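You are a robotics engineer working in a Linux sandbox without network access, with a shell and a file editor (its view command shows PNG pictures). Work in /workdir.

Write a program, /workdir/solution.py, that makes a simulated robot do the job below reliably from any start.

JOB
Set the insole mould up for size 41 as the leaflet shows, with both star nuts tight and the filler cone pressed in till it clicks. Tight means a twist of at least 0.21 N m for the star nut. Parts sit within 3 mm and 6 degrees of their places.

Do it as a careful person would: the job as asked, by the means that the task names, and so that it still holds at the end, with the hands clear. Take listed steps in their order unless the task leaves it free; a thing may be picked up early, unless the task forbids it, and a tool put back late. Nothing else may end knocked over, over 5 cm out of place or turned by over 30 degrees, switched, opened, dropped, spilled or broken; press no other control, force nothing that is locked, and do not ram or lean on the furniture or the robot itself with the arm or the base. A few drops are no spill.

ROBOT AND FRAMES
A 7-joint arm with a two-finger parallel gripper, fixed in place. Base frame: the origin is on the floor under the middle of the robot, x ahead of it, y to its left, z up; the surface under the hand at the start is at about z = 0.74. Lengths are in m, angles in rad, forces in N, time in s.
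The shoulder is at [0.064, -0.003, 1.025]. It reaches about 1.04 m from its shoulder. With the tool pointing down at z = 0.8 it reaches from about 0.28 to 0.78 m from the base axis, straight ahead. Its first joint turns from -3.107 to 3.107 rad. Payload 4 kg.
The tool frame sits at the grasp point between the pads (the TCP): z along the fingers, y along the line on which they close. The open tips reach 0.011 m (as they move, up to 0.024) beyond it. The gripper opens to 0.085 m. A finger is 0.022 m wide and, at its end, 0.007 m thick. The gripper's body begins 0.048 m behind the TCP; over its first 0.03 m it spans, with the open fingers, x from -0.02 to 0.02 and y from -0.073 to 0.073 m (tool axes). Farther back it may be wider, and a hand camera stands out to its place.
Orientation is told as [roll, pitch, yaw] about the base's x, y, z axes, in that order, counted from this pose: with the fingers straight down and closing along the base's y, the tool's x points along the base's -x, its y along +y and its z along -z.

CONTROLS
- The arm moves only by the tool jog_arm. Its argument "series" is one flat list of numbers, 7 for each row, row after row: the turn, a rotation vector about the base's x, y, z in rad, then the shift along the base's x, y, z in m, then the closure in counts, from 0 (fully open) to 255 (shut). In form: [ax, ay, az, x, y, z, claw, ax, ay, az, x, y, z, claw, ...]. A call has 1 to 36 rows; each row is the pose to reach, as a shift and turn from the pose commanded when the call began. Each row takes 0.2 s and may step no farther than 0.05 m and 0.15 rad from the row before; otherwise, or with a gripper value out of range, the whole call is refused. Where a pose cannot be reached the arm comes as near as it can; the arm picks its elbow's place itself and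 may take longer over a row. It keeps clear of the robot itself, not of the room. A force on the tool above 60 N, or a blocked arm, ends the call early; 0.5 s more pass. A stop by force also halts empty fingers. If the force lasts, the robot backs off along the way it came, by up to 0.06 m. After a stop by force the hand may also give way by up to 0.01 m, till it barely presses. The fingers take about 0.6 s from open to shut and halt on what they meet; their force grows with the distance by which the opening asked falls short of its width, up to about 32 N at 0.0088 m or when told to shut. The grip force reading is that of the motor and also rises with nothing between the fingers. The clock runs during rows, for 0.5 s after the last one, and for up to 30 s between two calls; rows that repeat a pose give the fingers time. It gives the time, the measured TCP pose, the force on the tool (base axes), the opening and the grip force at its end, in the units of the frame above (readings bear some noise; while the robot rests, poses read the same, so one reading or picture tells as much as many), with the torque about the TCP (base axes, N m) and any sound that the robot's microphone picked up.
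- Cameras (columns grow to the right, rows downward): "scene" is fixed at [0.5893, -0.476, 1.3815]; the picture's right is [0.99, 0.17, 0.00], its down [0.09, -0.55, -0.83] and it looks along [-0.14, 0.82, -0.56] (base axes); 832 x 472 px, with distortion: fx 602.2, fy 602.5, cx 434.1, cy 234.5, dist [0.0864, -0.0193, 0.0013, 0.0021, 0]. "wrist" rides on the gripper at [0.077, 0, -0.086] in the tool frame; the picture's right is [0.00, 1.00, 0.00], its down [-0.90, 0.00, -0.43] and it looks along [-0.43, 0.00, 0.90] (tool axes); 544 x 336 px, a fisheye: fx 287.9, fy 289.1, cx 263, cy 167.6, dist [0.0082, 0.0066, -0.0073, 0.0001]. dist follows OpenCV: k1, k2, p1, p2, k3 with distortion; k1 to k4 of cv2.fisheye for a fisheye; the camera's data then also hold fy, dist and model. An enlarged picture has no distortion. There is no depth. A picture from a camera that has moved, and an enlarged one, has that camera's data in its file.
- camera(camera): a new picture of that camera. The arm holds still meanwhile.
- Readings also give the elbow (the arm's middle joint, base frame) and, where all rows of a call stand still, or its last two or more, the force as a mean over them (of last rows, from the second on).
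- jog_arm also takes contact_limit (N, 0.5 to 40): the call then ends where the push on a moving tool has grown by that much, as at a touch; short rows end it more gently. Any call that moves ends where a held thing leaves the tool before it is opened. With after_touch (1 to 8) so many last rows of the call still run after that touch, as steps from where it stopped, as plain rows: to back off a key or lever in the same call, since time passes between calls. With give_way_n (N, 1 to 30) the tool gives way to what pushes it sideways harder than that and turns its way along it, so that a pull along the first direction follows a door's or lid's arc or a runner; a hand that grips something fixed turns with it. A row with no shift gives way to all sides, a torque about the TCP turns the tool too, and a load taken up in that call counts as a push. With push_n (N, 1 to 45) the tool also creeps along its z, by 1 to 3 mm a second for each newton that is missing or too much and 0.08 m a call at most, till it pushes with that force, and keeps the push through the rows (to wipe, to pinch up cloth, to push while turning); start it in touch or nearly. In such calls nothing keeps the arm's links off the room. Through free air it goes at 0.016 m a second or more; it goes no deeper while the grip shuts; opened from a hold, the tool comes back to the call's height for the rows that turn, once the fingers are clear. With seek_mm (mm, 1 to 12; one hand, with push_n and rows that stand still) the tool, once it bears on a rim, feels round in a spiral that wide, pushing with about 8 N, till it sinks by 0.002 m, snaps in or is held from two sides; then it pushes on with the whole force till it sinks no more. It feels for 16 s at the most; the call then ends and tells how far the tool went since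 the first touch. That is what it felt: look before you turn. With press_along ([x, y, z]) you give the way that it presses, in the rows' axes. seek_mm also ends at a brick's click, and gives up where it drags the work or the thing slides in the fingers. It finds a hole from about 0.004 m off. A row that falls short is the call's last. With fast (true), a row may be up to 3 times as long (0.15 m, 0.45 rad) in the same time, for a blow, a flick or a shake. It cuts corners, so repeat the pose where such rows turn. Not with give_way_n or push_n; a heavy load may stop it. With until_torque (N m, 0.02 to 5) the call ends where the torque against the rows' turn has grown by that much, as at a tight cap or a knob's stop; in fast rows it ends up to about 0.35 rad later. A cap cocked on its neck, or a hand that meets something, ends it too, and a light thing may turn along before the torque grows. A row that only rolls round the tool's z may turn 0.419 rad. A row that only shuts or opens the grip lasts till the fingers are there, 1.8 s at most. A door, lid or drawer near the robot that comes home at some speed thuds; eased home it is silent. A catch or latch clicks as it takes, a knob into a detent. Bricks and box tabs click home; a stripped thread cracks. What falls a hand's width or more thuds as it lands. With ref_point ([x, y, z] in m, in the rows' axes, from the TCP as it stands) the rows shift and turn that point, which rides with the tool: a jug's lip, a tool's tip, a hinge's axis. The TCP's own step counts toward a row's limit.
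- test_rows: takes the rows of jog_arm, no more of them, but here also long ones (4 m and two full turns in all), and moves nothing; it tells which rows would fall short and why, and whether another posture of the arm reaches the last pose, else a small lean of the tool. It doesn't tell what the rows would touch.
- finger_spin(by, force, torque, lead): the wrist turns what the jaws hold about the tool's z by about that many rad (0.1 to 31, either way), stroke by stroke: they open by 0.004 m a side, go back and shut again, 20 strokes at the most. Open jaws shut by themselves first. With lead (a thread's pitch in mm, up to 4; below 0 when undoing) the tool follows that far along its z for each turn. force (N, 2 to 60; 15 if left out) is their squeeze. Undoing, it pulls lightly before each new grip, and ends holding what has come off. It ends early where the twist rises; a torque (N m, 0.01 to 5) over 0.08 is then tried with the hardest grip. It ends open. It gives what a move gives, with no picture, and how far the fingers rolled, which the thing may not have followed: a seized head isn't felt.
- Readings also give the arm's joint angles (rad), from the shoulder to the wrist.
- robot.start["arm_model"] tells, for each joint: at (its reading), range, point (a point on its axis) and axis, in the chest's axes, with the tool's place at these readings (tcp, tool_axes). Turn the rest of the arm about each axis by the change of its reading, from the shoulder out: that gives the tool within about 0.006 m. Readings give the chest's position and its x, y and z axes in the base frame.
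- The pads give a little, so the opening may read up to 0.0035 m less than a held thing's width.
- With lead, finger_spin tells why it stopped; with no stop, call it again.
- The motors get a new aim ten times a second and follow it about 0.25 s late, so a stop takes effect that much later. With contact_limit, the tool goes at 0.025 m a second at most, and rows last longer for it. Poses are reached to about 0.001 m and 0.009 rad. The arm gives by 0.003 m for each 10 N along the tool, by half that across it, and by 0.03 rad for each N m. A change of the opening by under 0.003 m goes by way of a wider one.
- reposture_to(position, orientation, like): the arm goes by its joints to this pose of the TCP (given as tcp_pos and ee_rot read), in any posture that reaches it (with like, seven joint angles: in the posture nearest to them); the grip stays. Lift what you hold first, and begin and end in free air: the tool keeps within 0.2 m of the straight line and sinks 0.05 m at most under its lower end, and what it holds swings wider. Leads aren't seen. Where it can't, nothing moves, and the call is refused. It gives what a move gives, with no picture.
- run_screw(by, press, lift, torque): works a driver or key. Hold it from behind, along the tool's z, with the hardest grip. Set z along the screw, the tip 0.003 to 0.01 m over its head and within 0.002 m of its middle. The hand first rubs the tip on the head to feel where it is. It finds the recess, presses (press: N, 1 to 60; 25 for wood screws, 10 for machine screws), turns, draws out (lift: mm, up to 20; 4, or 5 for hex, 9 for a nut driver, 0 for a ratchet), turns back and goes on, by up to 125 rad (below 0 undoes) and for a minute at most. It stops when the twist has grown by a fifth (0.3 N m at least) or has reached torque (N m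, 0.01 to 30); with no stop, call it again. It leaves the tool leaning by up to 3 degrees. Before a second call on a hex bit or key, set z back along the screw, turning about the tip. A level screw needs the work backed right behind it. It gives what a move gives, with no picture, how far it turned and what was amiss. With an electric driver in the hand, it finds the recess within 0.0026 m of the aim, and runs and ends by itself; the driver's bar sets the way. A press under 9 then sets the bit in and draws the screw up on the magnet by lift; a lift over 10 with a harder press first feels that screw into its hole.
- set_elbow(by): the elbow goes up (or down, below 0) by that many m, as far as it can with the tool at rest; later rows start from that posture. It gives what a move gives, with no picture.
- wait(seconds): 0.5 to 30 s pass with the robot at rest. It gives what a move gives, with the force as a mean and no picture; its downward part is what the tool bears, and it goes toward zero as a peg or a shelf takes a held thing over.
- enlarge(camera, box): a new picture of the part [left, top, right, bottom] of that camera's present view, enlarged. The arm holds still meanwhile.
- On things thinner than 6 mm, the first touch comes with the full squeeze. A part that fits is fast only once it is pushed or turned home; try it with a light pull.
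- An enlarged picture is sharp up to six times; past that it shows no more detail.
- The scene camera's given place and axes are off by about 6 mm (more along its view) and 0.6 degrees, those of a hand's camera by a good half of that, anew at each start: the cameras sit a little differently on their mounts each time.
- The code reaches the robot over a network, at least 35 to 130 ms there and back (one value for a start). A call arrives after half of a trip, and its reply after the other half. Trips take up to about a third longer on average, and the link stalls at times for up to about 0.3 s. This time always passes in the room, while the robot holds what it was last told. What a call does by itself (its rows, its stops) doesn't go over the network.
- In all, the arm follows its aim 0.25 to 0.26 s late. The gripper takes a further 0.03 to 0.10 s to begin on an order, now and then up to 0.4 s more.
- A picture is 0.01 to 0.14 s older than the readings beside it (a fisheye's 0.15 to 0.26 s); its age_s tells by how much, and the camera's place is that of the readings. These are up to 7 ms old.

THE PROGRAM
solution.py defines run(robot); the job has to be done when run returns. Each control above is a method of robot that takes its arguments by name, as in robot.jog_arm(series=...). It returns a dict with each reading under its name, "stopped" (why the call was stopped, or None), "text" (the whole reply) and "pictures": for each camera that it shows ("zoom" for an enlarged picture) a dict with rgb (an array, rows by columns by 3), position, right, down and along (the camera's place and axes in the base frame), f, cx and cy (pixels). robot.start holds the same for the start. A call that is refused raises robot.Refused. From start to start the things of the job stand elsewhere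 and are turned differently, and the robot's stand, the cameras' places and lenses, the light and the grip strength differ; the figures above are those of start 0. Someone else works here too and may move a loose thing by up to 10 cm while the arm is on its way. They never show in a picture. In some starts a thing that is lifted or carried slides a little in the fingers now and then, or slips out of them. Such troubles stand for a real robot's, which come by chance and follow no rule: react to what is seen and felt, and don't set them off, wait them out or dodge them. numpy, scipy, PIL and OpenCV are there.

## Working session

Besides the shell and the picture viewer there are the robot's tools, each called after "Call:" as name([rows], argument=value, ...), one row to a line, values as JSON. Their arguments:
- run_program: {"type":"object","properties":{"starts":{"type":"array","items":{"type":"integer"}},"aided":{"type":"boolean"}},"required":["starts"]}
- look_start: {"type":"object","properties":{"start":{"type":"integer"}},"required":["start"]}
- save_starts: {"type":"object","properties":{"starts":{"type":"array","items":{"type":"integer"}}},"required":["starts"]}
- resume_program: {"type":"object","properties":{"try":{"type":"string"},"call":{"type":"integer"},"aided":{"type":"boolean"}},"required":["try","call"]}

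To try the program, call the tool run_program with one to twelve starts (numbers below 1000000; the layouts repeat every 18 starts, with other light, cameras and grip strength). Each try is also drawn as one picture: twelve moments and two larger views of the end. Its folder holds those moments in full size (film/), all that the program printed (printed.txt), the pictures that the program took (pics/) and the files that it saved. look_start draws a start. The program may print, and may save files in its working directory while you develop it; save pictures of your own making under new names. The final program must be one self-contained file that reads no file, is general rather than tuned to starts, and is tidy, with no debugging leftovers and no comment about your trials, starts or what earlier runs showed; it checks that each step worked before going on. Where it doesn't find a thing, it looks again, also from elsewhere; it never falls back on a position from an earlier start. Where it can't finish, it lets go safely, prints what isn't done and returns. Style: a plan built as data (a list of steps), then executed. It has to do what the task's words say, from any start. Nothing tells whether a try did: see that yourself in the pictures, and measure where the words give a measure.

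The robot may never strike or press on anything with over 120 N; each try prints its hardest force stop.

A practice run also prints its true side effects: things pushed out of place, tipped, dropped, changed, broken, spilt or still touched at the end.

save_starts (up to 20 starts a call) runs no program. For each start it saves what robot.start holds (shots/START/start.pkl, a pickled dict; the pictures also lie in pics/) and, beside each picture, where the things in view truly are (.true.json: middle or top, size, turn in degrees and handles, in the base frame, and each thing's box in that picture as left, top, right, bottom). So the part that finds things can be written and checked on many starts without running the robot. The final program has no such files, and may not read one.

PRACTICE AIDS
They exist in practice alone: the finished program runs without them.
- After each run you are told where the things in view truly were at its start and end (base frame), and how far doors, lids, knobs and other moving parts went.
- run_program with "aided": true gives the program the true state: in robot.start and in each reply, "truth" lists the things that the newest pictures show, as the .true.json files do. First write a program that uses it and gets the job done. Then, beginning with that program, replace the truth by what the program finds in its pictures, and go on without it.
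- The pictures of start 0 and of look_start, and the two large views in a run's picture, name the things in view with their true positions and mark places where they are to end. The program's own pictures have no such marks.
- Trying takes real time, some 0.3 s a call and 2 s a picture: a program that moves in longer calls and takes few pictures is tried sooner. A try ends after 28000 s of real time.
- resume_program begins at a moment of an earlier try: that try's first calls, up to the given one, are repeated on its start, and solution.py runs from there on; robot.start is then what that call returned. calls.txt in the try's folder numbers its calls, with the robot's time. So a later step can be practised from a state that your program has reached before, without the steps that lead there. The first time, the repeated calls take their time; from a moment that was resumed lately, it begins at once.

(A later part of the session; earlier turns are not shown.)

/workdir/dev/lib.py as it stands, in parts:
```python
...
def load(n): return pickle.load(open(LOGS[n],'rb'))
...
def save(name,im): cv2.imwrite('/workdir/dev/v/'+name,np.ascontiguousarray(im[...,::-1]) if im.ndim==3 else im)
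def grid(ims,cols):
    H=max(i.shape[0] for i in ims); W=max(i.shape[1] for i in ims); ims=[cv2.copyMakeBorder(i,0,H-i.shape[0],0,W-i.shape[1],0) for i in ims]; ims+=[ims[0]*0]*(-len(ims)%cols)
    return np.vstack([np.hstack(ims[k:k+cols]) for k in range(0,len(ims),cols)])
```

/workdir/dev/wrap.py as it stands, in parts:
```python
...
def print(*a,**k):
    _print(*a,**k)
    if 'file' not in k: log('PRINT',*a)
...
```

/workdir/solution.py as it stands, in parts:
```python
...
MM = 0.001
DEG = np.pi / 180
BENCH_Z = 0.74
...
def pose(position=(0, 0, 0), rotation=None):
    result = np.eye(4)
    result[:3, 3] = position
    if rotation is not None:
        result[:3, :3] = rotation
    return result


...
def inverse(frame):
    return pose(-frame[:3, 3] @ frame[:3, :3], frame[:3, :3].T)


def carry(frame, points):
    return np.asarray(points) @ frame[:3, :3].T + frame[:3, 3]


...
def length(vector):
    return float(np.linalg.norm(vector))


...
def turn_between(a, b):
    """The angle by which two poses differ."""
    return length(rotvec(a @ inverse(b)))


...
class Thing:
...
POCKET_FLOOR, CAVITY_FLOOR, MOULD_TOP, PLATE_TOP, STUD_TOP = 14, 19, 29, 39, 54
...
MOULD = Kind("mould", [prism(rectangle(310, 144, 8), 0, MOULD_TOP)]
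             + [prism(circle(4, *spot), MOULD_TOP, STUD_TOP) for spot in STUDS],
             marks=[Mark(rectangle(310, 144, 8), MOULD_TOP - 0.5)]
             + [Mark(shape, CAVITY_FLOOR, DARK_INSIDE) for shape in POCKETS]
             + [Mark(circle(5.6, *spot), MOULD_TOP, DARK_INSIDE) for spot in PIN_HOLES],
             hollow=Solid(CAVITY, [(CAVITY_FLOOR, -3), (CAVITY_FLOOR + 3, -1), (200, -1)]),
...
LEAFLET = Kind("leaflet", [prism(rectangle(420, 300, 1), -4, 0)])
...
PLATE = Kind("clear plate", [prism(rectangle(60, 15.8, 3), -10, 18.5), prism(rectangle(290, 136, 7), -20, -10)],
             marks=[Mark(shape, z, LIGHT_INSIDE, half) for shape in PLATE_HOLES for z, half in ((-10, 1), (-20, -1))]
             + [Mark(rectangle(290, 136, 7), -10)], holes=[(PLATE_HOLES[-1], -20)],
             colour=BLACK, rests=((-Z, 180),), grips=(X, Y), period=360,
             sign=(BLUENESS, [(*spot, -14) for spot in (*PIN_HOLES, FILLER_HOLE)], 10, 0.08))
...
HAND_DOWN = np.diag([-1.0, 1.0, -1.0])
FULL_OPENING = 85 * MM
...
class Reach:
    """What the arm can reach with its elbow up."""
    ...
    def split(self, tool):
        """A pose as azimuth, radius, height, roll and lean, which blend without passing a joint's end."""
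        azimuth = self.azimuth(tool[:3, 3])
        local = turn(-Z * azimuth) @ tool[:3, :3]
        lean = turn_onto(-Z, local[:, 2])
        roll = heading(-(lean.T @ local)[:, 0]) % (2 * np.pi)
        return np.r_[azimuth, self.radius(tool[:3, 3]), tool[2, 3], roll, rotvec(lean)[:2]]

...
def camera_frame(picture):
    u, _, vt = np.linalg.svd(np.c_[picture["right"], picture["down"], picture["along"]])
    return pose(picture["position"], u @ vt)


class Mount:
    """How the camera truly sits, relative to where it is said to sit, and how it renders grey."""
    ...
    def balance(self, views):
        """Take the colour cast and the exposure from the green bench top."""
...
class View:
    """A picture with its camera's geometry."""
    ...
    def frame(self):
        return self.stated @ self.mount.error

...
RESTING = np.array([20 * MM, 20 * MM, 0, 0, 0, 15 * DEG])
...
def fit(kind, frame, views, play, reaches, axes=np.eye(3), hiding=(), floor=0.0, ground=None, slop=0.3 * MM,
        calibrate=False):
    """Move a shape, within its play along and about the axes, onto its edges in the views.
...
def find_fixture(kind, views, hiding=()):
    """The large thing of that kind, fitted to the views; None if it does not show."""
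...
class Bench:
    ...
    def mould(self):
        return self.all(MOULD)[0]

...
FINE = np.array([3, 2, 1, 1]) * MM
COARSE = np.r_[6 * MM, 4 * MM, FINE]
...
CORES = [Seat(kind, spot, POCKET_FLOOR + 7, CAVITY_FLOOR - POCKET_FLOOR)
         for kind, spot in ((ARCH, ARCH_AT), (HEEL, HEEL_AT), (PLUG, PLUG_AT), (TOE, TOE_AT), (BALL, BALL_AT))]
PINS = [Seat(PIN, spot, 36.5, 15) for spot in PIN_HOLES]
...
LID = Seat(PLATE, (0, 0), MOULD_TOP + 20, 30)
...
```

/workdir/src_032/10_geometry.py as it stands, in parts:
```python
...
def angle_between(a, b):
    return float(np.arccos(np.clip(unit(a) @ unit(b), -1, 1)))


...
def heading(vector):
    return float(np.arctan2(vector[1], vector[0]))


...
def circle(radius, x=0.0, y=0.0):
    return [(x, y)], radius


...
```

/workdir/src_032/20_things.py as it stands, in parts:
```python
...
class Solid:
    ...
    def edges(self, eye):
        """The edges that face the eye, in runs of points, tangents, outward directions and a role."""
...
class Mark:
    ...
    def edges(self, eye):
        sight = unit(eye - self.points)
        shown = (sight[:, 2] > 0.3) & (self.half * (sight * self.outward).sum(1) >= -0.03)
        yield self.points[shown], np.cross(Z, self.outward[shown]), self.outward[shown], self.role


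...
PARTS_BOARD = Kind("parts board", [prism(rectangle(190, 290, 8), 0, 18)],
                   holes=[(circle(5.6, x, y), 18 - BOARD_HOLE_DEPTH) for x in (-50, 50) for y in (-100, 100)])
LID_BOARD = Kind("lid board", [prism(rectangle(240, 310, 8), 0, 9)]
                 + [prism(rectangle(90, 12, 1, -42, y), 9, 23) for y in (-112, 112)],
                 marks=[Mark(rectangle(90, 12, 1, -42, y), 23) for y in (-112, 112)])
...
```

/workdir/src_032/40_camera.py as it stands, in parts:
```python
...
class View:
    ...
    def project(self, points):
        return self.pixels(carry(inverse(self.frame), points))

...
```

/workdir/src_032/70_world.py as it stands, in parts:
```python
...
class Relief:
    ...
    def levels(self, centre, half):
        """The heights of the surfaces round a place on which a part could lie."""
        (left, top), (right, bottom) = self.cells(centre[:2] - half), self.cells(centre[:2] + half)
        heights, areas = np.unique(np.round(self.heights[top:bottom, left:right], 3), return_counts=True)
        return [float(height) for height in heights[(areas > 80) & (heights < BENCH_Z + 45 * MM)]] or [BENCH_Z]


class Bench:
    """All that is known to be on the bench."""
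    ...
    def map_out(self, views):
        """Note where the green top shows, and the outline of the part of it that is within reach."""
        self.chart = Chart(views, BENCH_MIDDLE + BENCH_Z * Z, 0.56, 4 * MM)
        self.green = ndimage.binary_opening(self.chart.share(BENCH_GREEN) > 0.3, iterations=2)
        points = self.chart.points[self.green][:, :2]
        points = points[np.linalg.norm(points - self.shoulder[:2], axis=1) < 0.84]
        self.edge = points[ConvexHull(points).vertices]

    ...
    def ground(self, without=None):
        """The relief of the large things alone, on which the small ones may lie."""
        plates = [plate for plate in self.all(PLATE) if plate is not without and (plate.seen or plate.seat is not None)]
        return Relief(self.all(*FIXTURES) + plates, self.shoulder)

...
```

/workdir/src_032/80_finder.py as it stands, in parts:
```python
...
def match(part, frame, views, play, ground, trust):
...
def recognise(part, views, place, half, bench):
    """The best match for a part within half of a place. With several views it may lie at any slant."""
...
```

View /workdir/dev/v/a.png

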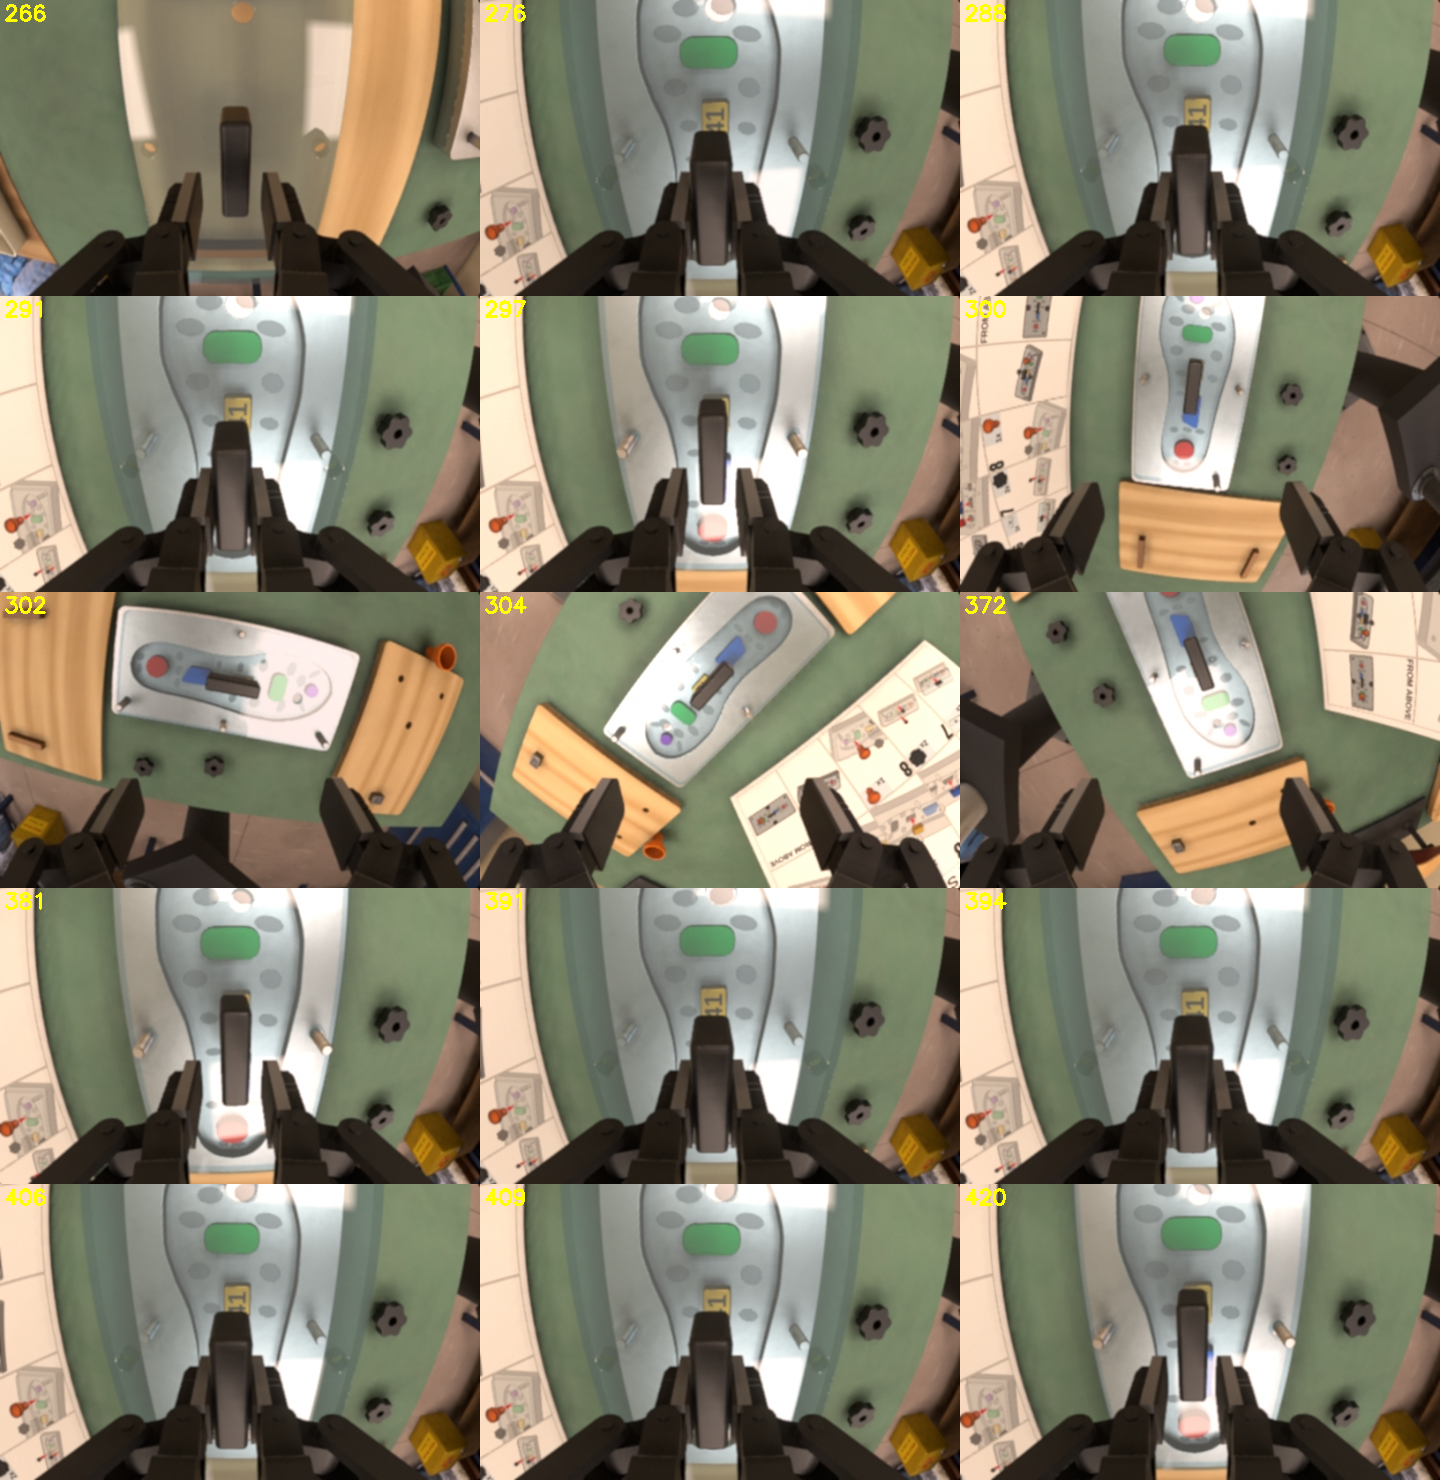

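```bash
cd /workdir; cat runs/032_start113/pics/297_wrist.json; echo; cat runs/032_start113/pics/017_zoom.json; echo; cat runs/032_start113/pics/000_wrist.json; echo; cat dev/cs.py; cat dev/lib.py | head -40; grep -n "enla\|came" runs/032_start113/calls.txt | head -12
```

```text
{"position": [0.4832, 0.4115, 0.9331], "right": [-0.706, -0.7082, -0.0025], "down": [-0.6317, 0.6282, 0.4543], "along": [-0.3202, 0.3223, -0.8909], "f": 287.9, "cx": 263.0, "cy": 167.6, "fy": 289.1, "dist": [0.0082, 0.0066, -0.0073, 0.0001], "model": "fisheye", "age_s": 0.201}
{"position": [0.346, 0.475, 1.0834], "right": [0.0485, 0.9988, -0.0019], "down": [0.9028, -0.043, 0.4278], "along": [0.4272, -0.0225, -0.9038], "f": 444.2, "cx": 267.1, "cy": 328.4, "age_s": 0.212}
{"position": [0.3511, 0.318, 1.1649], "right": [0.0004, 1.0, 0.0001], "down": [0.9025, -0.0004, 0.4307], "along": [0.4307, 0.0, -0.9025], "f": 287.9, "cx": 263.0, "cy": 167.6, "fy": 289.1, "dist": [0.0082, 0.0066, -0.0073, 0.0001], "model": "fisheye", "age_s": 0.201}
exec(open('/workdir/dev/t1.py').read().split("if __name__")[0])
KINDS={k.name:k for k in (*FIXTURES,HEEL,ARCH,PLUG,SPARE_PLUG,BALL,TOE,PIN,PLATE,NUT,CONE)}
WORD={'size plug 41':'gold','size plug 43':'grey','clear plate':'plate'}
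def unpack(d,m):
    v=View.__new__(View); v.__dict__.update({k:x for k,x in d.items() if k!='jpg'}); v.rgb=np.ascontiguousarray(cv2.imdecode(d['jpg'],1)[...,::-1]); v.mount=m; return v
class Case:
    def __init__(s,f):
        s.f=f; d=s.d=pickle.load(open(f,'rb')); m=Mount(); m.offsets,m.grey=d['mount']; s.m=m; s.kind=KINDS[d['kind']]
        s.b=Bench(d['shoulder']); s.b.edge=np.array([(-1,-1),(2,-1),(2,2),(-1,2.)]); s.b.things=[Thing(KINDS[n],fr,seen,seat) for n,fr,seen,seat in d['things']]
        s.part=Thing(s.kind,d['former']); s.place,s.half=d['place'],d['half']; s.q,s.frame=d['found']; s.n=len(d['views'])
        s.truths=[t for t in d['truth'] if WORD.get(s.kind.name,s.kind.name) in t['name']]
        s.twins=s.b.all(s.kind); s.name=f.split('runs/')[1].replace('_start','/').replace('/case','/').replace('.pkl','')
        s.truths=[t for t in s.truths if all(length(w.position-t['centre'])>.008 for w in s.twins)]
    @cached_property
    def views(s): return [unpack(v,s.m) for v in s.d['views']]
    def err(s,frame): return min([length(frame[:3,3]-t['centre']) for t in s.truths],default=1)
    def inside(s): return [t for t in s.truths if np.abs(np.array(t['centre'])-s.place)[:2].max()<s.half]
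    def run(s): return recognise(s.part,s.views,s.place,s.half,s.b)
def cases(pat='022*',word=''):
    for f in sorted(glob.glob(f'/workdir/runs/{pat}/case*.pkl')):
        c=Case(f)
        if word in c.kind.name: yield c
import glob,pickle,json,sys,time
DEBUG=0
src=''.join(open(f).read() for f in sorted(glob.glob('/workdir/src/*.py')))
exec(compile(src,'solution_all','exec'))
open('/tmp/solution_all.py','w').write(src)
np.set_printoptions(precision=2,suppress=True,linewidth=200)
LOGS={int(f.split('start')[1].split('/')[0]):f for f in sorted(glob.glob('/workdir/runs/01[23]_start*/log.pkl'))}
def load(n): return pickle.load(open(LOGS[n],'rb'))
def truth(n):
    T={}
    for k in (n,n%18,n%18+18):
        for f in glob.glob(f'/workdir/shots/{k}/pics/*.true.json'):
            for t in json.load(open(f))['things']: T.setdefault((t['name'],tuple(t['centre'][:2])),t)
    return list(T.values())
def tframe(t): return flat_pose(*t['centre'],t['yaw']*DEG)
def ortho(v,frame,z,hx,hy,res):
    gx,gy=np.meshgrid(np.arange(-hx,hx+res/2,res),np.arange(hy,-hy-res/2,-res)); P=carry(frame,np.stack([gx,gy,gx*0],-1)); P[...,2]=z
    return v.sample(v.rgb,v.project(P))
def save(name,im): cv2.imwrite('/workdir/dev/v/'+name,np.ascontiguousarray(im[...,::-1]) if im.ndim==3 else im)
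def grid(ims,cols):
    H=max(i.shape[0] for i in ims); W=max(i.shape[1] for i in ims); ims=[cv2.copyMakeBorder(i,0,H-i.shape[0],0,W-i.shape[1],0) for i in ims]; ims+=[ims[0]*0]*(-len(ims)%cols)
    return np.vstack([np.hstack(ims[k:k+cols]) for k in range(0,len(ims),cols)])
4:4 5.8 s camera
6:6 8.2 s camera
8:8 10.6 s camera
10:10 12.9 s camera
12:12 15.3 s camera
14:14 20.2 s enlarge
16:16 22.7 s enlarge
18:18 26.0 s enlarge
20:20 29.2 s enlarge
22:22 32.2 s enlarge
24:24 35.3 s enlarge
26:26 43.9 s enlarge
```

Call:
save_starts(starts=[100,101,102,103,104,105,106,107,108,109,110,111,112,113,114,115,116,117,118,119])

```text
shots/100: start.pkl, pics/000_scene.true.json, pics/000_wrist.true.json
shots/101: start.pkl, pics/000_scene.true.json, pics/000_wrist.true.json
shots/102: start.pkl, pics/000_scene.true.json, pics/000_wrist.true.json
shots/103: start.pkl, pics/000_scene.true.json, pics/000_wrist.true.json
shots/104: start.pkl, pics/000_scene.true.json, pics/000_wrist.true.json
shots/105: start.pkl, pics/000_scene.true.json, pics/000_wrist.true.json
shots/106: start.pkl, pics/000_scene.true.json, pics/000_wrist.true.json
shots/107: start.pkl, pics/000_scene.true.json, pics/000_wrist.true.json
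shots/108: start.pkl, pics/000_scene.true.json, pics/000_wrist.true.json
shots/109: start.pkl, pics/000_scene.true.json, pics/000_wrist.true.json
shots/110: start.pkl, pics/000_scene.true.json, pics/000_wrist.true.json
shots/111: start.pkl, pics/000_scene.true.json, pics/000_wrist.true.json
shots/112: start.pkl, pics/000_scene.true.json, pics/000_wrist.true.json
shots/113: start.pkl, pics/000_scene.true.json, pics/000_wrist.true.json
shots/114: start.pkl, pics/000_scene.true.json, pics/000_wrist.true.json
shots/115: start.pkl, pics/000_scene.true.json, pics/000_wrist.true.json
shots/116: start.pkl, pics/000_scene.true.json, pics/000_wrist.true.json
shots/117: start.pkl, pics/000_scene.true.json, pics/000_wrist.true.json
shots/118: start.pkl, pics/000_scene.true.json, pics/000_wrist.true.json
shots/119: start.pkl, pics/000_scene.true.json, pics/000_wrist.true.json
```

Call:
save_starts(starts=[120,121,122,123,40,41,43,44,46,47,50,52])

```text
shots/120: start.pkl, pics/000_scene.true.json, pics/000_wrist.true.json
shots/121: start.pkl, pics/000_scene.true.json, pics/000_wrist.true.json
shots/122: start.pkl, pics/000_scene.true.json, pics/000_wrist.true.json
shots/123: start.pkl, pics/000_scene.true.json, pics/000_wrist.true.json
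shots/40: start.pkl, pics/000_scene.true.json, pics/000_wrist.true.json
shots/41: start.pkl, pics/000_scene.true.json, pics/000_wrist.true.json
shots/43: start.pkl, pics/000_scene.true.json, pics/000_wrist.true.json
shots/44: start.pkl, pics/000_scene.true.json, pics/000_wrist.true.json
shots/46: start.pkl, pics/000_scene.true.json, pics/000_wrist.true.json
shots/47: start.pkl, pics/000_scene.true.json, pics/000_wrist.true.json
shots/50: start.pkl, pics/000_scene.true.json, pics/000_wrist.true.json
shots/52: start.pkl, pics/000_scene.true.json, pics/000_wrist.true.json
```

```bash
cd /workdir; grep -h "fit sits clear plate" runs/0[23]*/trace.txt | sed 's/  */ /g' | cut -d' ' -f6-30 | sed 's/^.*plate //' | sort | head -70
```

```text
s0.47 d [-0.5 0.5 -0. ] [ 0. -0. -0.4] err[ 0.6 -1.4 -0. ] y-55 t0
s0.48 d [-1.1 0. -0. ] [-0. 0. 0.3] err[-0.7 -0.4 -0. ] y-72 t0
s0.50 d [-0.7 0.5 -0. ] [-0. -0. -0.9] err[-0.2 -0.7 -0. ] y-45 t0
s0.50 d [-1.3 -0.9 -0. ] [0. 0. 0.3] err[-0.6 -0.9 -0. ] y-72 t0
s0.53 d [-0.6 0. -0. ] [ 0. -0. -0.9] err[ 1.3 -0.7 -0. ] y-32 t0
s0.53 d [-0.6 0.4 -0. ] [-0. -0. -0.6] err[ 0.5 -1. 0. ] y-56 t0
s0.53 d [-0.8 0.1 -0. ] [-0. -0. -0.4] err[ 0. -0.8 -0. ] y-42 t0
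s0.54 d [ 0.8 -0.4 -0. ] [ 0. -0. 0.1] err[-0.6 0.2 -0. ] y-24 t0
s0.54 d [ 1.1 -0.6 -0. ] [ 0. -0. -0.1] err[ 0. 0.8 -0. ] y-42 t0
s0.54 d [-1.3 0.9 -0. ] [-0. -0. -0.5] err[-0.8 0.8 -0. ] y137 t0
s0.57 d [ 1.4 -0.8 -0. ] [-0. -0. -0.7] err[-0.3 0.7 -0. ] y-44 t0
s0.58 d [-0.5 0.7 -0. ] [-0. 0. -0.1] err[ 0.7 -1.1 -0. ] y-45 t0
s0.59 d [-0. 0.8 -0. ] [ 0. -0. -0.5] err[-0.1 1.4 0. ] y59 t0
s0.59 d [-1.1 -0.2 -0. ] [-0. -0. -0.2] err[ 0.9 -0.9 -0. ] y-24 t0
s0.59 d [-1.4 -1.8 -0. ] [-0. 0. -0.7] err[-0.8 -1.5 0. ] y-137 t0
s0.60 d [ 2. -1.7 -0. ] [-0. -0. -0.7] err[ 0.5 -0.5 0. ] y-45 t0
s0.60 d [-1.3 0.2 -0. ] [ 0. 0. -0.2] err[-0.3 -1.4 -0. ] y-47 t0
s0.61 d [ 0. -0.2 -0. ] [-0. -0. 0.1] err[ 0.5 -0.9 -0. ] y-42 t0
s0.61 d [ 0.3 0.4 -0. ] [-0. -0. -0.4] err[ 0.8 -0.1 -0. ] y-24 t0
s0.61 d [-0.7 0.8 0. ] [0. 0. 0.2] err[-0.4 0.4 -0. ] y-137 t0
s0.63 d [ 0.5 -0.9 -0. ] [-0. -0. -0.] err[ 0.8 -1.5 -0. ] y-45 t0
s0.63 d [-0. -0.4 -0. ] [-0. -0. -0.3] err[ 0.8 -1.1 -0. ] y-55 t0
s0.64 d [-0.1 0. -0. ] [-0. 0. -0.2] err[-0.2 0.7 -0. ] y-137 t0
s0.65 d [-0.5 0.3 -0. ] [ 0. -0. -0.3] err[ 0.1 -0.5 0. ] y-44 t0
s0.66 d [ 0.3 0.4 -0. ] [-0. -0. -0.2] err[ 0.5 -1. -0. ] y-46 t0
s0.67 d [-0.4 0.4 -0. ] [ 0. 0. -0.2] err[ 0.5 -0.5 -0. ] y-42 t0
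s0.68 d [ 0.6 -0.4 -0. ] [0. 0. 0.] err[ 0.4 -0.3 -0. ] y-43 t0
s0.69 d [ 0.4 -0.6 -0. ] [-0. 0. -0.4] err[ 1. -0.6 -0. ] y-42 t0
s0.70 d [-0.3 -0.7 -0. ] [-0. 0. -0.1] err[-0.5 -1.7 0. ] y-136 t0
s0.74 d [-0. 0.4 -0. ] [ 0. 0. -0.4] err[ 1. -0.6 -0. ] y-45 t0
s0.76 d [-0.3 -0.5 -0. ] [-0. 0. -0.1] err[-0.5 -1. -0. ] y-136 t0
```

```bash
cd /workdir; md5sum solution.py; python3 - <<'E'
import json,glob
for n in (46,118,100):
    for f in glob.glob(f'shots/{n}/pics/*.true.json'):
        print(n,f[-22:],[(t['centre'],t['yaw']) for t in json.load(open(f))['things'] if 'leaflet' in t['name']])
E
cat > dev/r1.py <<'E'
exec(open('/workdir/dev/lib.py').read())
class Run:
    """Rebuild the views of a run from its saved pictures."""
    def __init__(s,d):
        s.d=d; s.n=int(d.split('start')[1]); S=s.S=pickle.load(open(f'/workdir/shots/{s.n}/start.pkl','rb'))
        tool=pose(S['tcp_pos'],Rotation.from_euler('xyz',S['ee_rot']).as_matrix()@HAND_DOWN)
        s.offset=inverse(tool)@camera_frame(S['pictures']['wrist']); s.m=Mount(); s.reach=Reach(S)
        s.files=[f for f in sorted(glob.glob(d+'/pics/*.png')) if '000_' not in f]
        s.meta=[json.load(open(f[:-3]+'json')) for f in s.files]
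        s.tools=[camera_frame(m)@inverse(s.offset) for m in s.meta]
        s.V=[s.view(k) for k in range(5)]; s.m.balance(s.V)
        s.leaf=find_fixture(LEAFLET,s.V,[]); s.mould=find_fixture(MOULD,s.V,[s.leaf])
        k=5
        while k<11 and 'zoom' in s.files[k]: k+=1
        s.mould.frame,_=fit(MOULD,s.mould.frame,[s.view(j) for j in range(5,k)],RESTING,np.r_[12*MM,8*MM,COARSE,MM],calibrate=True)
    def view(s,k,opening=FULL_OPENING):
        return View({**s.meta[k],'rgb':np.ascontiguousarray(cv2.imread(s.files[k])[...,::-1])},s.m,s.tools[k],opening)
    def index(s,name): return next(k for k,f in enumerate(s.files) if name in f.split('/')[-1])
    def seated(s,*seats): return [Thing(t.kind,s.mould.frame@t.home,True,t.home) for t in seats]
    def after_plate(s):
        out=[]
        for k,T in enumerate(s.tools):
            p=carry(inverse(s.mould.frame),T[:3,3])
            if 'wrist' in s.files[k] and length(p[:2])<.03 and .05<p[2]<.088: out.append((k,p))
        return out
if __name__=='__main__':
  import multiprocessing as mp
  def job(d):
    r=Run(d); o=d[-12:]
    for k,p in r.after_plate():
        v=r.view(k,22*MM); H=r.mould.frame@LID.home; hid=[t for t in r.seated(*CORES,*PINS) if length(t.position-v.eye)<length(H[:3,3]-v.eye)]
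        G,s=fit(PLATE,H,[v],RESTING,FINE,floor=BENCH_Z+CAVITY_FLOOR*MM,hiding=hid)
        o+=f" | {r.files[k][-13:-10]} z{p[2]*1e3:.0f} s{s:.2f} d{carry(inverse(H),G[:3,3])[:2]*1e3} a{turn_between(G,H)/DEG:.1f}"
    return o
  cv2.setNumThreads(1)
  with mp.Pool(4) as P:
    for o in P.imap(job,sorted(glob.glob('/workdir/runs/03[012]_start*'))): print(o,flush=True)
E
nproc; OMP_NUM_THREADS=1 timeout 560 python3 dev/r1.py
```

```text
4c06d6a5fee6d119fa2a784f43b52afd  solution.py
46 cs/000_wrist.true.json []
46 cs/000_scene.true.json []
118 cs/000_wrist.true.json []
118 cs/000_scene.true.json []
100 cs/000_wrist.true.json []
100 cs/000_scene.true.json []
2
030_start100
030_start101
030_start102
030_start103
030_start104
030_start105
030_start106
030_start107
030_start108
030_start109
030_start110
030_start111
/031_start40
/031_start41
/031_start43
/031_start44
/031_start46
/031_start47
/031_start50
/031_start52
032_start112
032_start113
032_start114
032_start115
032_start116
032_start117
032_start118
032_start119
032_start120
032_start121
032_start122
032_start123
```

```bash
cd /workdir; cat > /tmp/x.py <<'E'
exec(open('/workdir/dev/r1.py').read().split("if __name__")[0])
r=Run('/workdir/runs/032_start113'); print(r.mould.frame[:3,3], r.m.offsets*1e3)
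for n in ('276','288','291','297','381','420'):
    k=r.index(n); print(n,carry(inverse(r.mould.frame),r.tools[k][:3,3])*1e3)
for d in ('031_start46','032_start118','030_start100'):
    r=Run('/workdir/runs/'+d); print(d,'leaflet at the start',r.leaf.position, heading(r.leaf.frame[:,0])/DEG, carry(r.leaf.frame,np.zeros(3)))
E
python3 /tmp/x.py
```

```text
[0.43 0.47 0.74] [ 0.95  2.89  7.37 -0.02 -5.41  4.57]
276 [ -0.75  -0.5  106.29]
288 [ -0.06   0.74 111.06]
291 [  0.42   0.8  105.47]
297 [  2.13  -0.06 109.65]
381 [  0.46   2.75 101.37]
420 [ -3.38   1.96 100.15]
031_start46 leaflet at the start [0.66 0.6  0.87] -39.8628972003076 [0.66 0.6  0.87]
032_start118 leaflet at the start [0.66 0.6  0.87] -39.72057482085954 [0.66 0.6  0.87]
030_start100 leaflet at the start [0.67 0.61 0.87] -40.09177015130895 [0.67 0.61 0.87]
```

```bash
cd /workdir; python3 - <<'E'
s=open('dev/r1.py').read()
s=s.replace("""length(p[:2])<.03 and .05<p[2]<.088: out.append((k,p))
        return out""","""length(p[:2])<.03 and .09<p[2]<.12: out.append((k,p))
        return [(k,p) for k,p in out if s.n==113 and '297' in s.files[k]]+out[-1:]""").replace('Pool(4)','Pool(2)')
open('dev/r1.py','w').write(s)
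E
OMP_NUM_THREADS=1 timeout 560 python3 dev/r1.py
```

```text
030_start100 | 297 z105 s0.66 d[1.12 0.38] a0.2
030_start101 | 331 z101 s0.66 d[0.91 0.31] a0.5
030_start102 | 284 z103 s0.68 d[0.1  1.12] a0.4
030_start103 | 269 z99 s0.71 d[2.   0.22] a0.6
030_start104 | 390 z105 s0.62 d[ 0.56 -0.38] a0.8
030_start105 | 359 z103 s0.66 d[1.77 0.44] a1.1
030_start106 | 289 z103 s0.59 d[1.51 0.51] a0.4
030_start107 | 304 z103 s0.56 d[-0.07 -0.72] a0.1
030_start108 | 270 z102 s0.57 d[-0.12 -0.82] a1.0
030_start109 | 381 z110 s0.58 d[-0.15 -0.14] a0.2
030_start110 | 308 z105 s0.61 d[1.66 0.15] a0.2
030_start111 | 277 z108 s0.61 d[0.69 1.17] a0.4
/031_start40 | 446 z101 s0.51 d[0.1  0.34] a0.0
/031_start41 | 388 z101 s0.62 d[0.17 0.17] a0.0
/031_start43 | 337 z104 s0.49 d[-0.69 -1.06] a0.8
/031_start44 | 333 z102 s0.63 d[1.72 0.16] a0.3
/031_start46 | 495 z103 s0.56 d[-0.11 -0.22] a0.2
/031_start47 | 449 z103 s0.65 d[-0.2  -0.28] a0.4
/031_start50 | 388 z102 s0.69 d[0.88 0.39] a0.2
/031_start52 | 372 z100 s0.70 d[0.44 0.94] a0.4
032_start112 | 314 z100 s0.67 d[0.16 0.58] a0.4
032_start113 | 297 z110 s0.53 d[ 1.75 -0.74] a0.1 | 420 z100 s0.50 d[-0.44  0.81] a0.0
032_start114 | 342 z104 s0.71 d[0.49 0.42] a0.3
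032_start115 | 303 z103 s0.59 d[-0.45  0.35] a0.1
032_start116 | 319 z102 s0.58 d[0.33 0.64] a0.3
032_start117 | 298 z101 s0.57 d[1.77 0.62] a0.6
032_start118 | 313 z106 s0.63 d[0.3  0.45] a0.2
032_start119 | 285 z96 s0.71 d[ 0.16 -0.6 ] a0.3
032_start120 | 277 z102 s0.63 d[1.18 0.53] a0.4
032_start121 | 385 z103 s0.67 d[-0.02 -0.09] a0.3
032_start122 | 330 z102 s0.62 d[1.26 0.33] a0.5
032_start123 | 374 z102 s0.69 d[-0.2   0.13] a0.5
```

```bash
cd /workdir; grep -n -e "\* " -e "PRINT" -e INJECT -e "recognise clear" -e "choose_move \[" runs/031_start46/trace.txt | grep -v -e "the force on the tool changed" -e finger_spin | sed 's/  */ /g' | cut -c1-200 | sed -n 1,80p
```

```text
56: 90 #52 recognise clear plate 1 q0.72 (144.3 726.7 769.0 y119.4 t0.0) err[-0.7 0.7 0. ] y119 t0
57: 105 #57 recognise clear plate 3 q0.64 (145.5 726.7 766.8 y119.3 t0.4) err[ 0.5 0.7 -2.2] y119 t0
63: 105 #57 -> choose_move [Move(c0.77 w21 lean>5 goal(425.1 466.1 761.0 y-43.6 t0.0)) True]
97: 145 #81 -> choose_move [Move(c1.18 w28 lean>5 goal(387.1 507.3 761.0 y46.4 t0.0)) True]
105: 163 #91 INJECTED DROP 9 25
106: 163 #91 PRINT setback: the heel core left the fingers
130: 201 #113 -> choose_move [Move(c1.00 w28 lean>0 goal(387.1 507.3 761.0 y-58.6 t0.0)) True]
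178: 259 #145 -> choose_move [Move(c0.55 w18 lean>0 goal(464.6 429.2 761.0 y-43.6 t0.0)) True]
186: 276 #157 * jog_arm {} stopped in row 3: the held thing left the tool; the commanded pose is now the measured one [593.8 70.9 828.6] F [0.2, 1.2, 1.1] w0.1
187: 276 #157 PRINT setback: the size plug 41 left the fingers
199: 292 #166 -> choose_move [Move(c0.55 w18 lean>0 goal(464.6 429.2 761.0 y-43.6 t0.0)) True]
230: 322 #184 -> choose_move [Move(c0.99 w17 lean>0 goal(536.6 374.3 761.0 y1.4 t0.0)) True]
264: 356 #207 -> choose_move [Move(c0.55 w20 lean>0 goal(499.9 401.1 761.0 y136.4 t0.0)) True]
295: 384 #226 -> choose_move [Move(c0.35 w10 lean>0 goal(326.5 496.0 776.5 y1.4 t0.0)) True]
303: 402 #238 INJECTED DROP 11 20
304: 402 #238 PRINT setback: the guide pin left the fingers
353: 602 #321 PRINT setback: the guide pin is not in sight
368: 634 #335 -> choose_move [Move(c0.35 w10 lean>0 goal(326.5 496.0 776.5 y1.4 t0.0)) True]
399: 667 #357 -> choose_move [Move(c0.37 w10 lean>0 goal(517.5 313.8 776.5 y1.4 t0.0)) True]
455: 719 #396 -> choose_move [Move(c0.41 w16 lean>10 goal(456.5 441.1 789.0 y-43.6 t0.0)) True]
463: 747 #410 INJECTED DROP 36 36
464: 747 #410 PRINT setback: the clear plate left the fingers
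470: 753 #415 recognise clear plate 1 q0.54 (373.1 573.0 803.6 y-118.3 t12.0) err[1.1 2. 5.6] y-118 t13
471: 771 #420 recognise clear plate 3 q0.69 (371.4 571.1 796.5 y-117.8 t13.6) err[-0.6 0.1 -1.5] y-118 t13
476: 771 #420 -> choose_move [Move(c0.37 w16 lean>5 goal(456.5 441.1 789.0 y-43.6 t0.0)) True]
510: 823 #443 -> choose_move [Move(c0.42 w29 lean>0 goal(417.2 399.8 795.8 y16.4 t0.0)) True]
554:1053 #480 -> choose_move [Move(c0.41 w29 lean>0 goal(495.9 482.3 795.8 y16.4 t0.0)) True]
562:1072 #491 INJECTED DROP 13 15
563:1072 #491 PRINT setback: the star nut left the fingers
578:1100 #505 -> choose_move [Move(c0.42 w29 lean>0 goal(495.9 482.3 795.8 y16.4 t0.0)) True]
620:1325 #541 -> choose_move [Move(c0.53 w40 lean>0 goal(513.8 382.3 794.5 y1.4 t0.0)) True]
628:1340 #551 INJECTED DROP 4 12
629:1340 #551 PRINT setback: the filler cone left the fingers
641:1355 #560 -> choose_move [Move(c0.53 w40 lean>0 goal(513.8 382.3 794.5 y1.4 t0.0)) True]
669:1383 #578 PRINT done: the mould is set up for size 41
```

```bash
cd /workdir; cat > dev/r2.py <<'E'
exec(open('/workdir/dev/r1.py').read().split("if __name__")[0])
r=Run('/workdir/runs/032_start113')
b=Bench(r.reach.shoulder); b.things=[r.leaf,r.mould]+[find_fixture(K,r.V,[r.leaf,r.mould]) for K in (PARTS_BOARD,LID_BOARD)]+r.seated(*CORES,*PINS); b.map_out(r.V)
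H=r.mould.frame@LID.home; p=Thing(PLATE,H); b.things.append(p)
def fr(G): E=inverse(H)@G; return f"d{E[:3,3]*1e3} y{heading(E[:,0])/DEG:.1f} t{angle_between(E[:3,2],Z)/DEG:.1f}"
print(b.ground(p).levels(H[:3,3],.028+PLATE.radius))
V=[r.view(r.index(n)) for n in ('300','302','304')]
for vs in ([V[0]],[V[1]],[V[2]],V):
    t0=time.time(); M=recognise(p,vs,H[:3,3],.028,b); print(len(vs),'q%.2f'%M.quality,fr(M.frame),'%.1fs'%(time.time()-t0))
    M=match(p,H,vs,RESTING,b.ground(p),1); print('   from home q%.2f'%M.quality,fr(M.frame))
ims=[]
for v in V:
    im=cv2.resize(v.rgb,None,fx=2,fy=2); P,A,R=PLATE.edges(H,v.eye)
    for q in v.project(P): cv2.circle(im,(int(q[0]*2),int(q[1]*2)),1,(255,0,255),-1)
    ims.append(im)
save('a.png',grid(ims[:2],1))
E
python3 dev/r2.py
cat > dev/r3.py <<'E'
exec(open('/workdir/dev/r1.py').read().split("if __name__")[0])
import multiprocessing as mp
def job(d):
    r=Run(d); o=d[-12:]; k=r.after_plate()[-1][0]
    for j in (k,k-1):
        v=r.view(j,22*MM); H=r.mould.frame@LID.home; hid=[t for t in r.seated(*CORES,*PINS) if length(t.position-v.eye)<length(H[:3,3]-v.eye)]
        G,s=fit(PLATE,H,[v],RESTING,FINE,floor=BENCH_Z+CAVITY_FLOOR*MM,hiding=hid)
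        o+=f" | s{s:.2f} d{length(G[:3,3]-H[:3,3])*1e3:.1f}"
    return o
cv2.setNumThreads(1)
with mp.Pool(2) as P:
    for o in P.imap(job,sorted(glob.glob('/workdir/runs/032_start*'))): print(o,flush=True)
E
OMP_NUM_THREADS=1 python3 dev/r3.py
```

```text
[0.7400000095367432, 0.7459999918937683, 0.7490000128746033, 0.7540000081062317, 0.7580000162124634, 0.7590000033378601, 0.7620000243186951, 0.7689999938011169, 0.7699999809265137]
1 q0.51 d[ 0.28 -0.8   1.  ] y0.1 t0.0 7.5s
   from home q0.50 d[ 0.32 -0.82  0.  ] y0.2 t0.0
1 q0.49 d[2.24 1.34 1.  ] y0.0 t0.0 8.1s
   from home q0.48 d[ 1.54  0.95 -0.  ] y0.1 t0.0
1 q0.51 d[ 1.64 -0.51  1.  ] y-0.1 t0.0 7.6s
   from home q0.51 d[ 0.87 -0.35  0.  ] y-0.2 t0.0
3 q0.44 d[ 1.31 -0.51  1.  ] y-0.2 t0.0 9.8s
   from home q0.43 d[ 1.23 -0.38  0.  ] y-0.2 t0.0
032_start112 | s0.67 d0.6 | s0.37 d2.0
032_start113 | s0.50 d0.9 | s0.28 d0.8
032_start114 | s0.71 d0.6 | s0.51 d1.1
032_start115 | s0.59 d0.6 | s0.36 d2.8
032_start116 | s0.58 d0.7 | s0.34 d1.5
032_start117 | s0.57 d1.9 | s0.38 d0.9
032_start118 | s0.63 d0.5 | s0.43 d0.6
032_start119 | s0.71 d0.6 | s0.40 d0.6
032_start120 | s0.63 d1.3 | s0.38 d1.8
032_start121 | s0.67 d0.1 | s0.45 d2.6
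032_start122 | s0.62 d1.3 | s0.31 d0.7
032_start123 | s0.69 d0.2 | s0.39 d0.1
```

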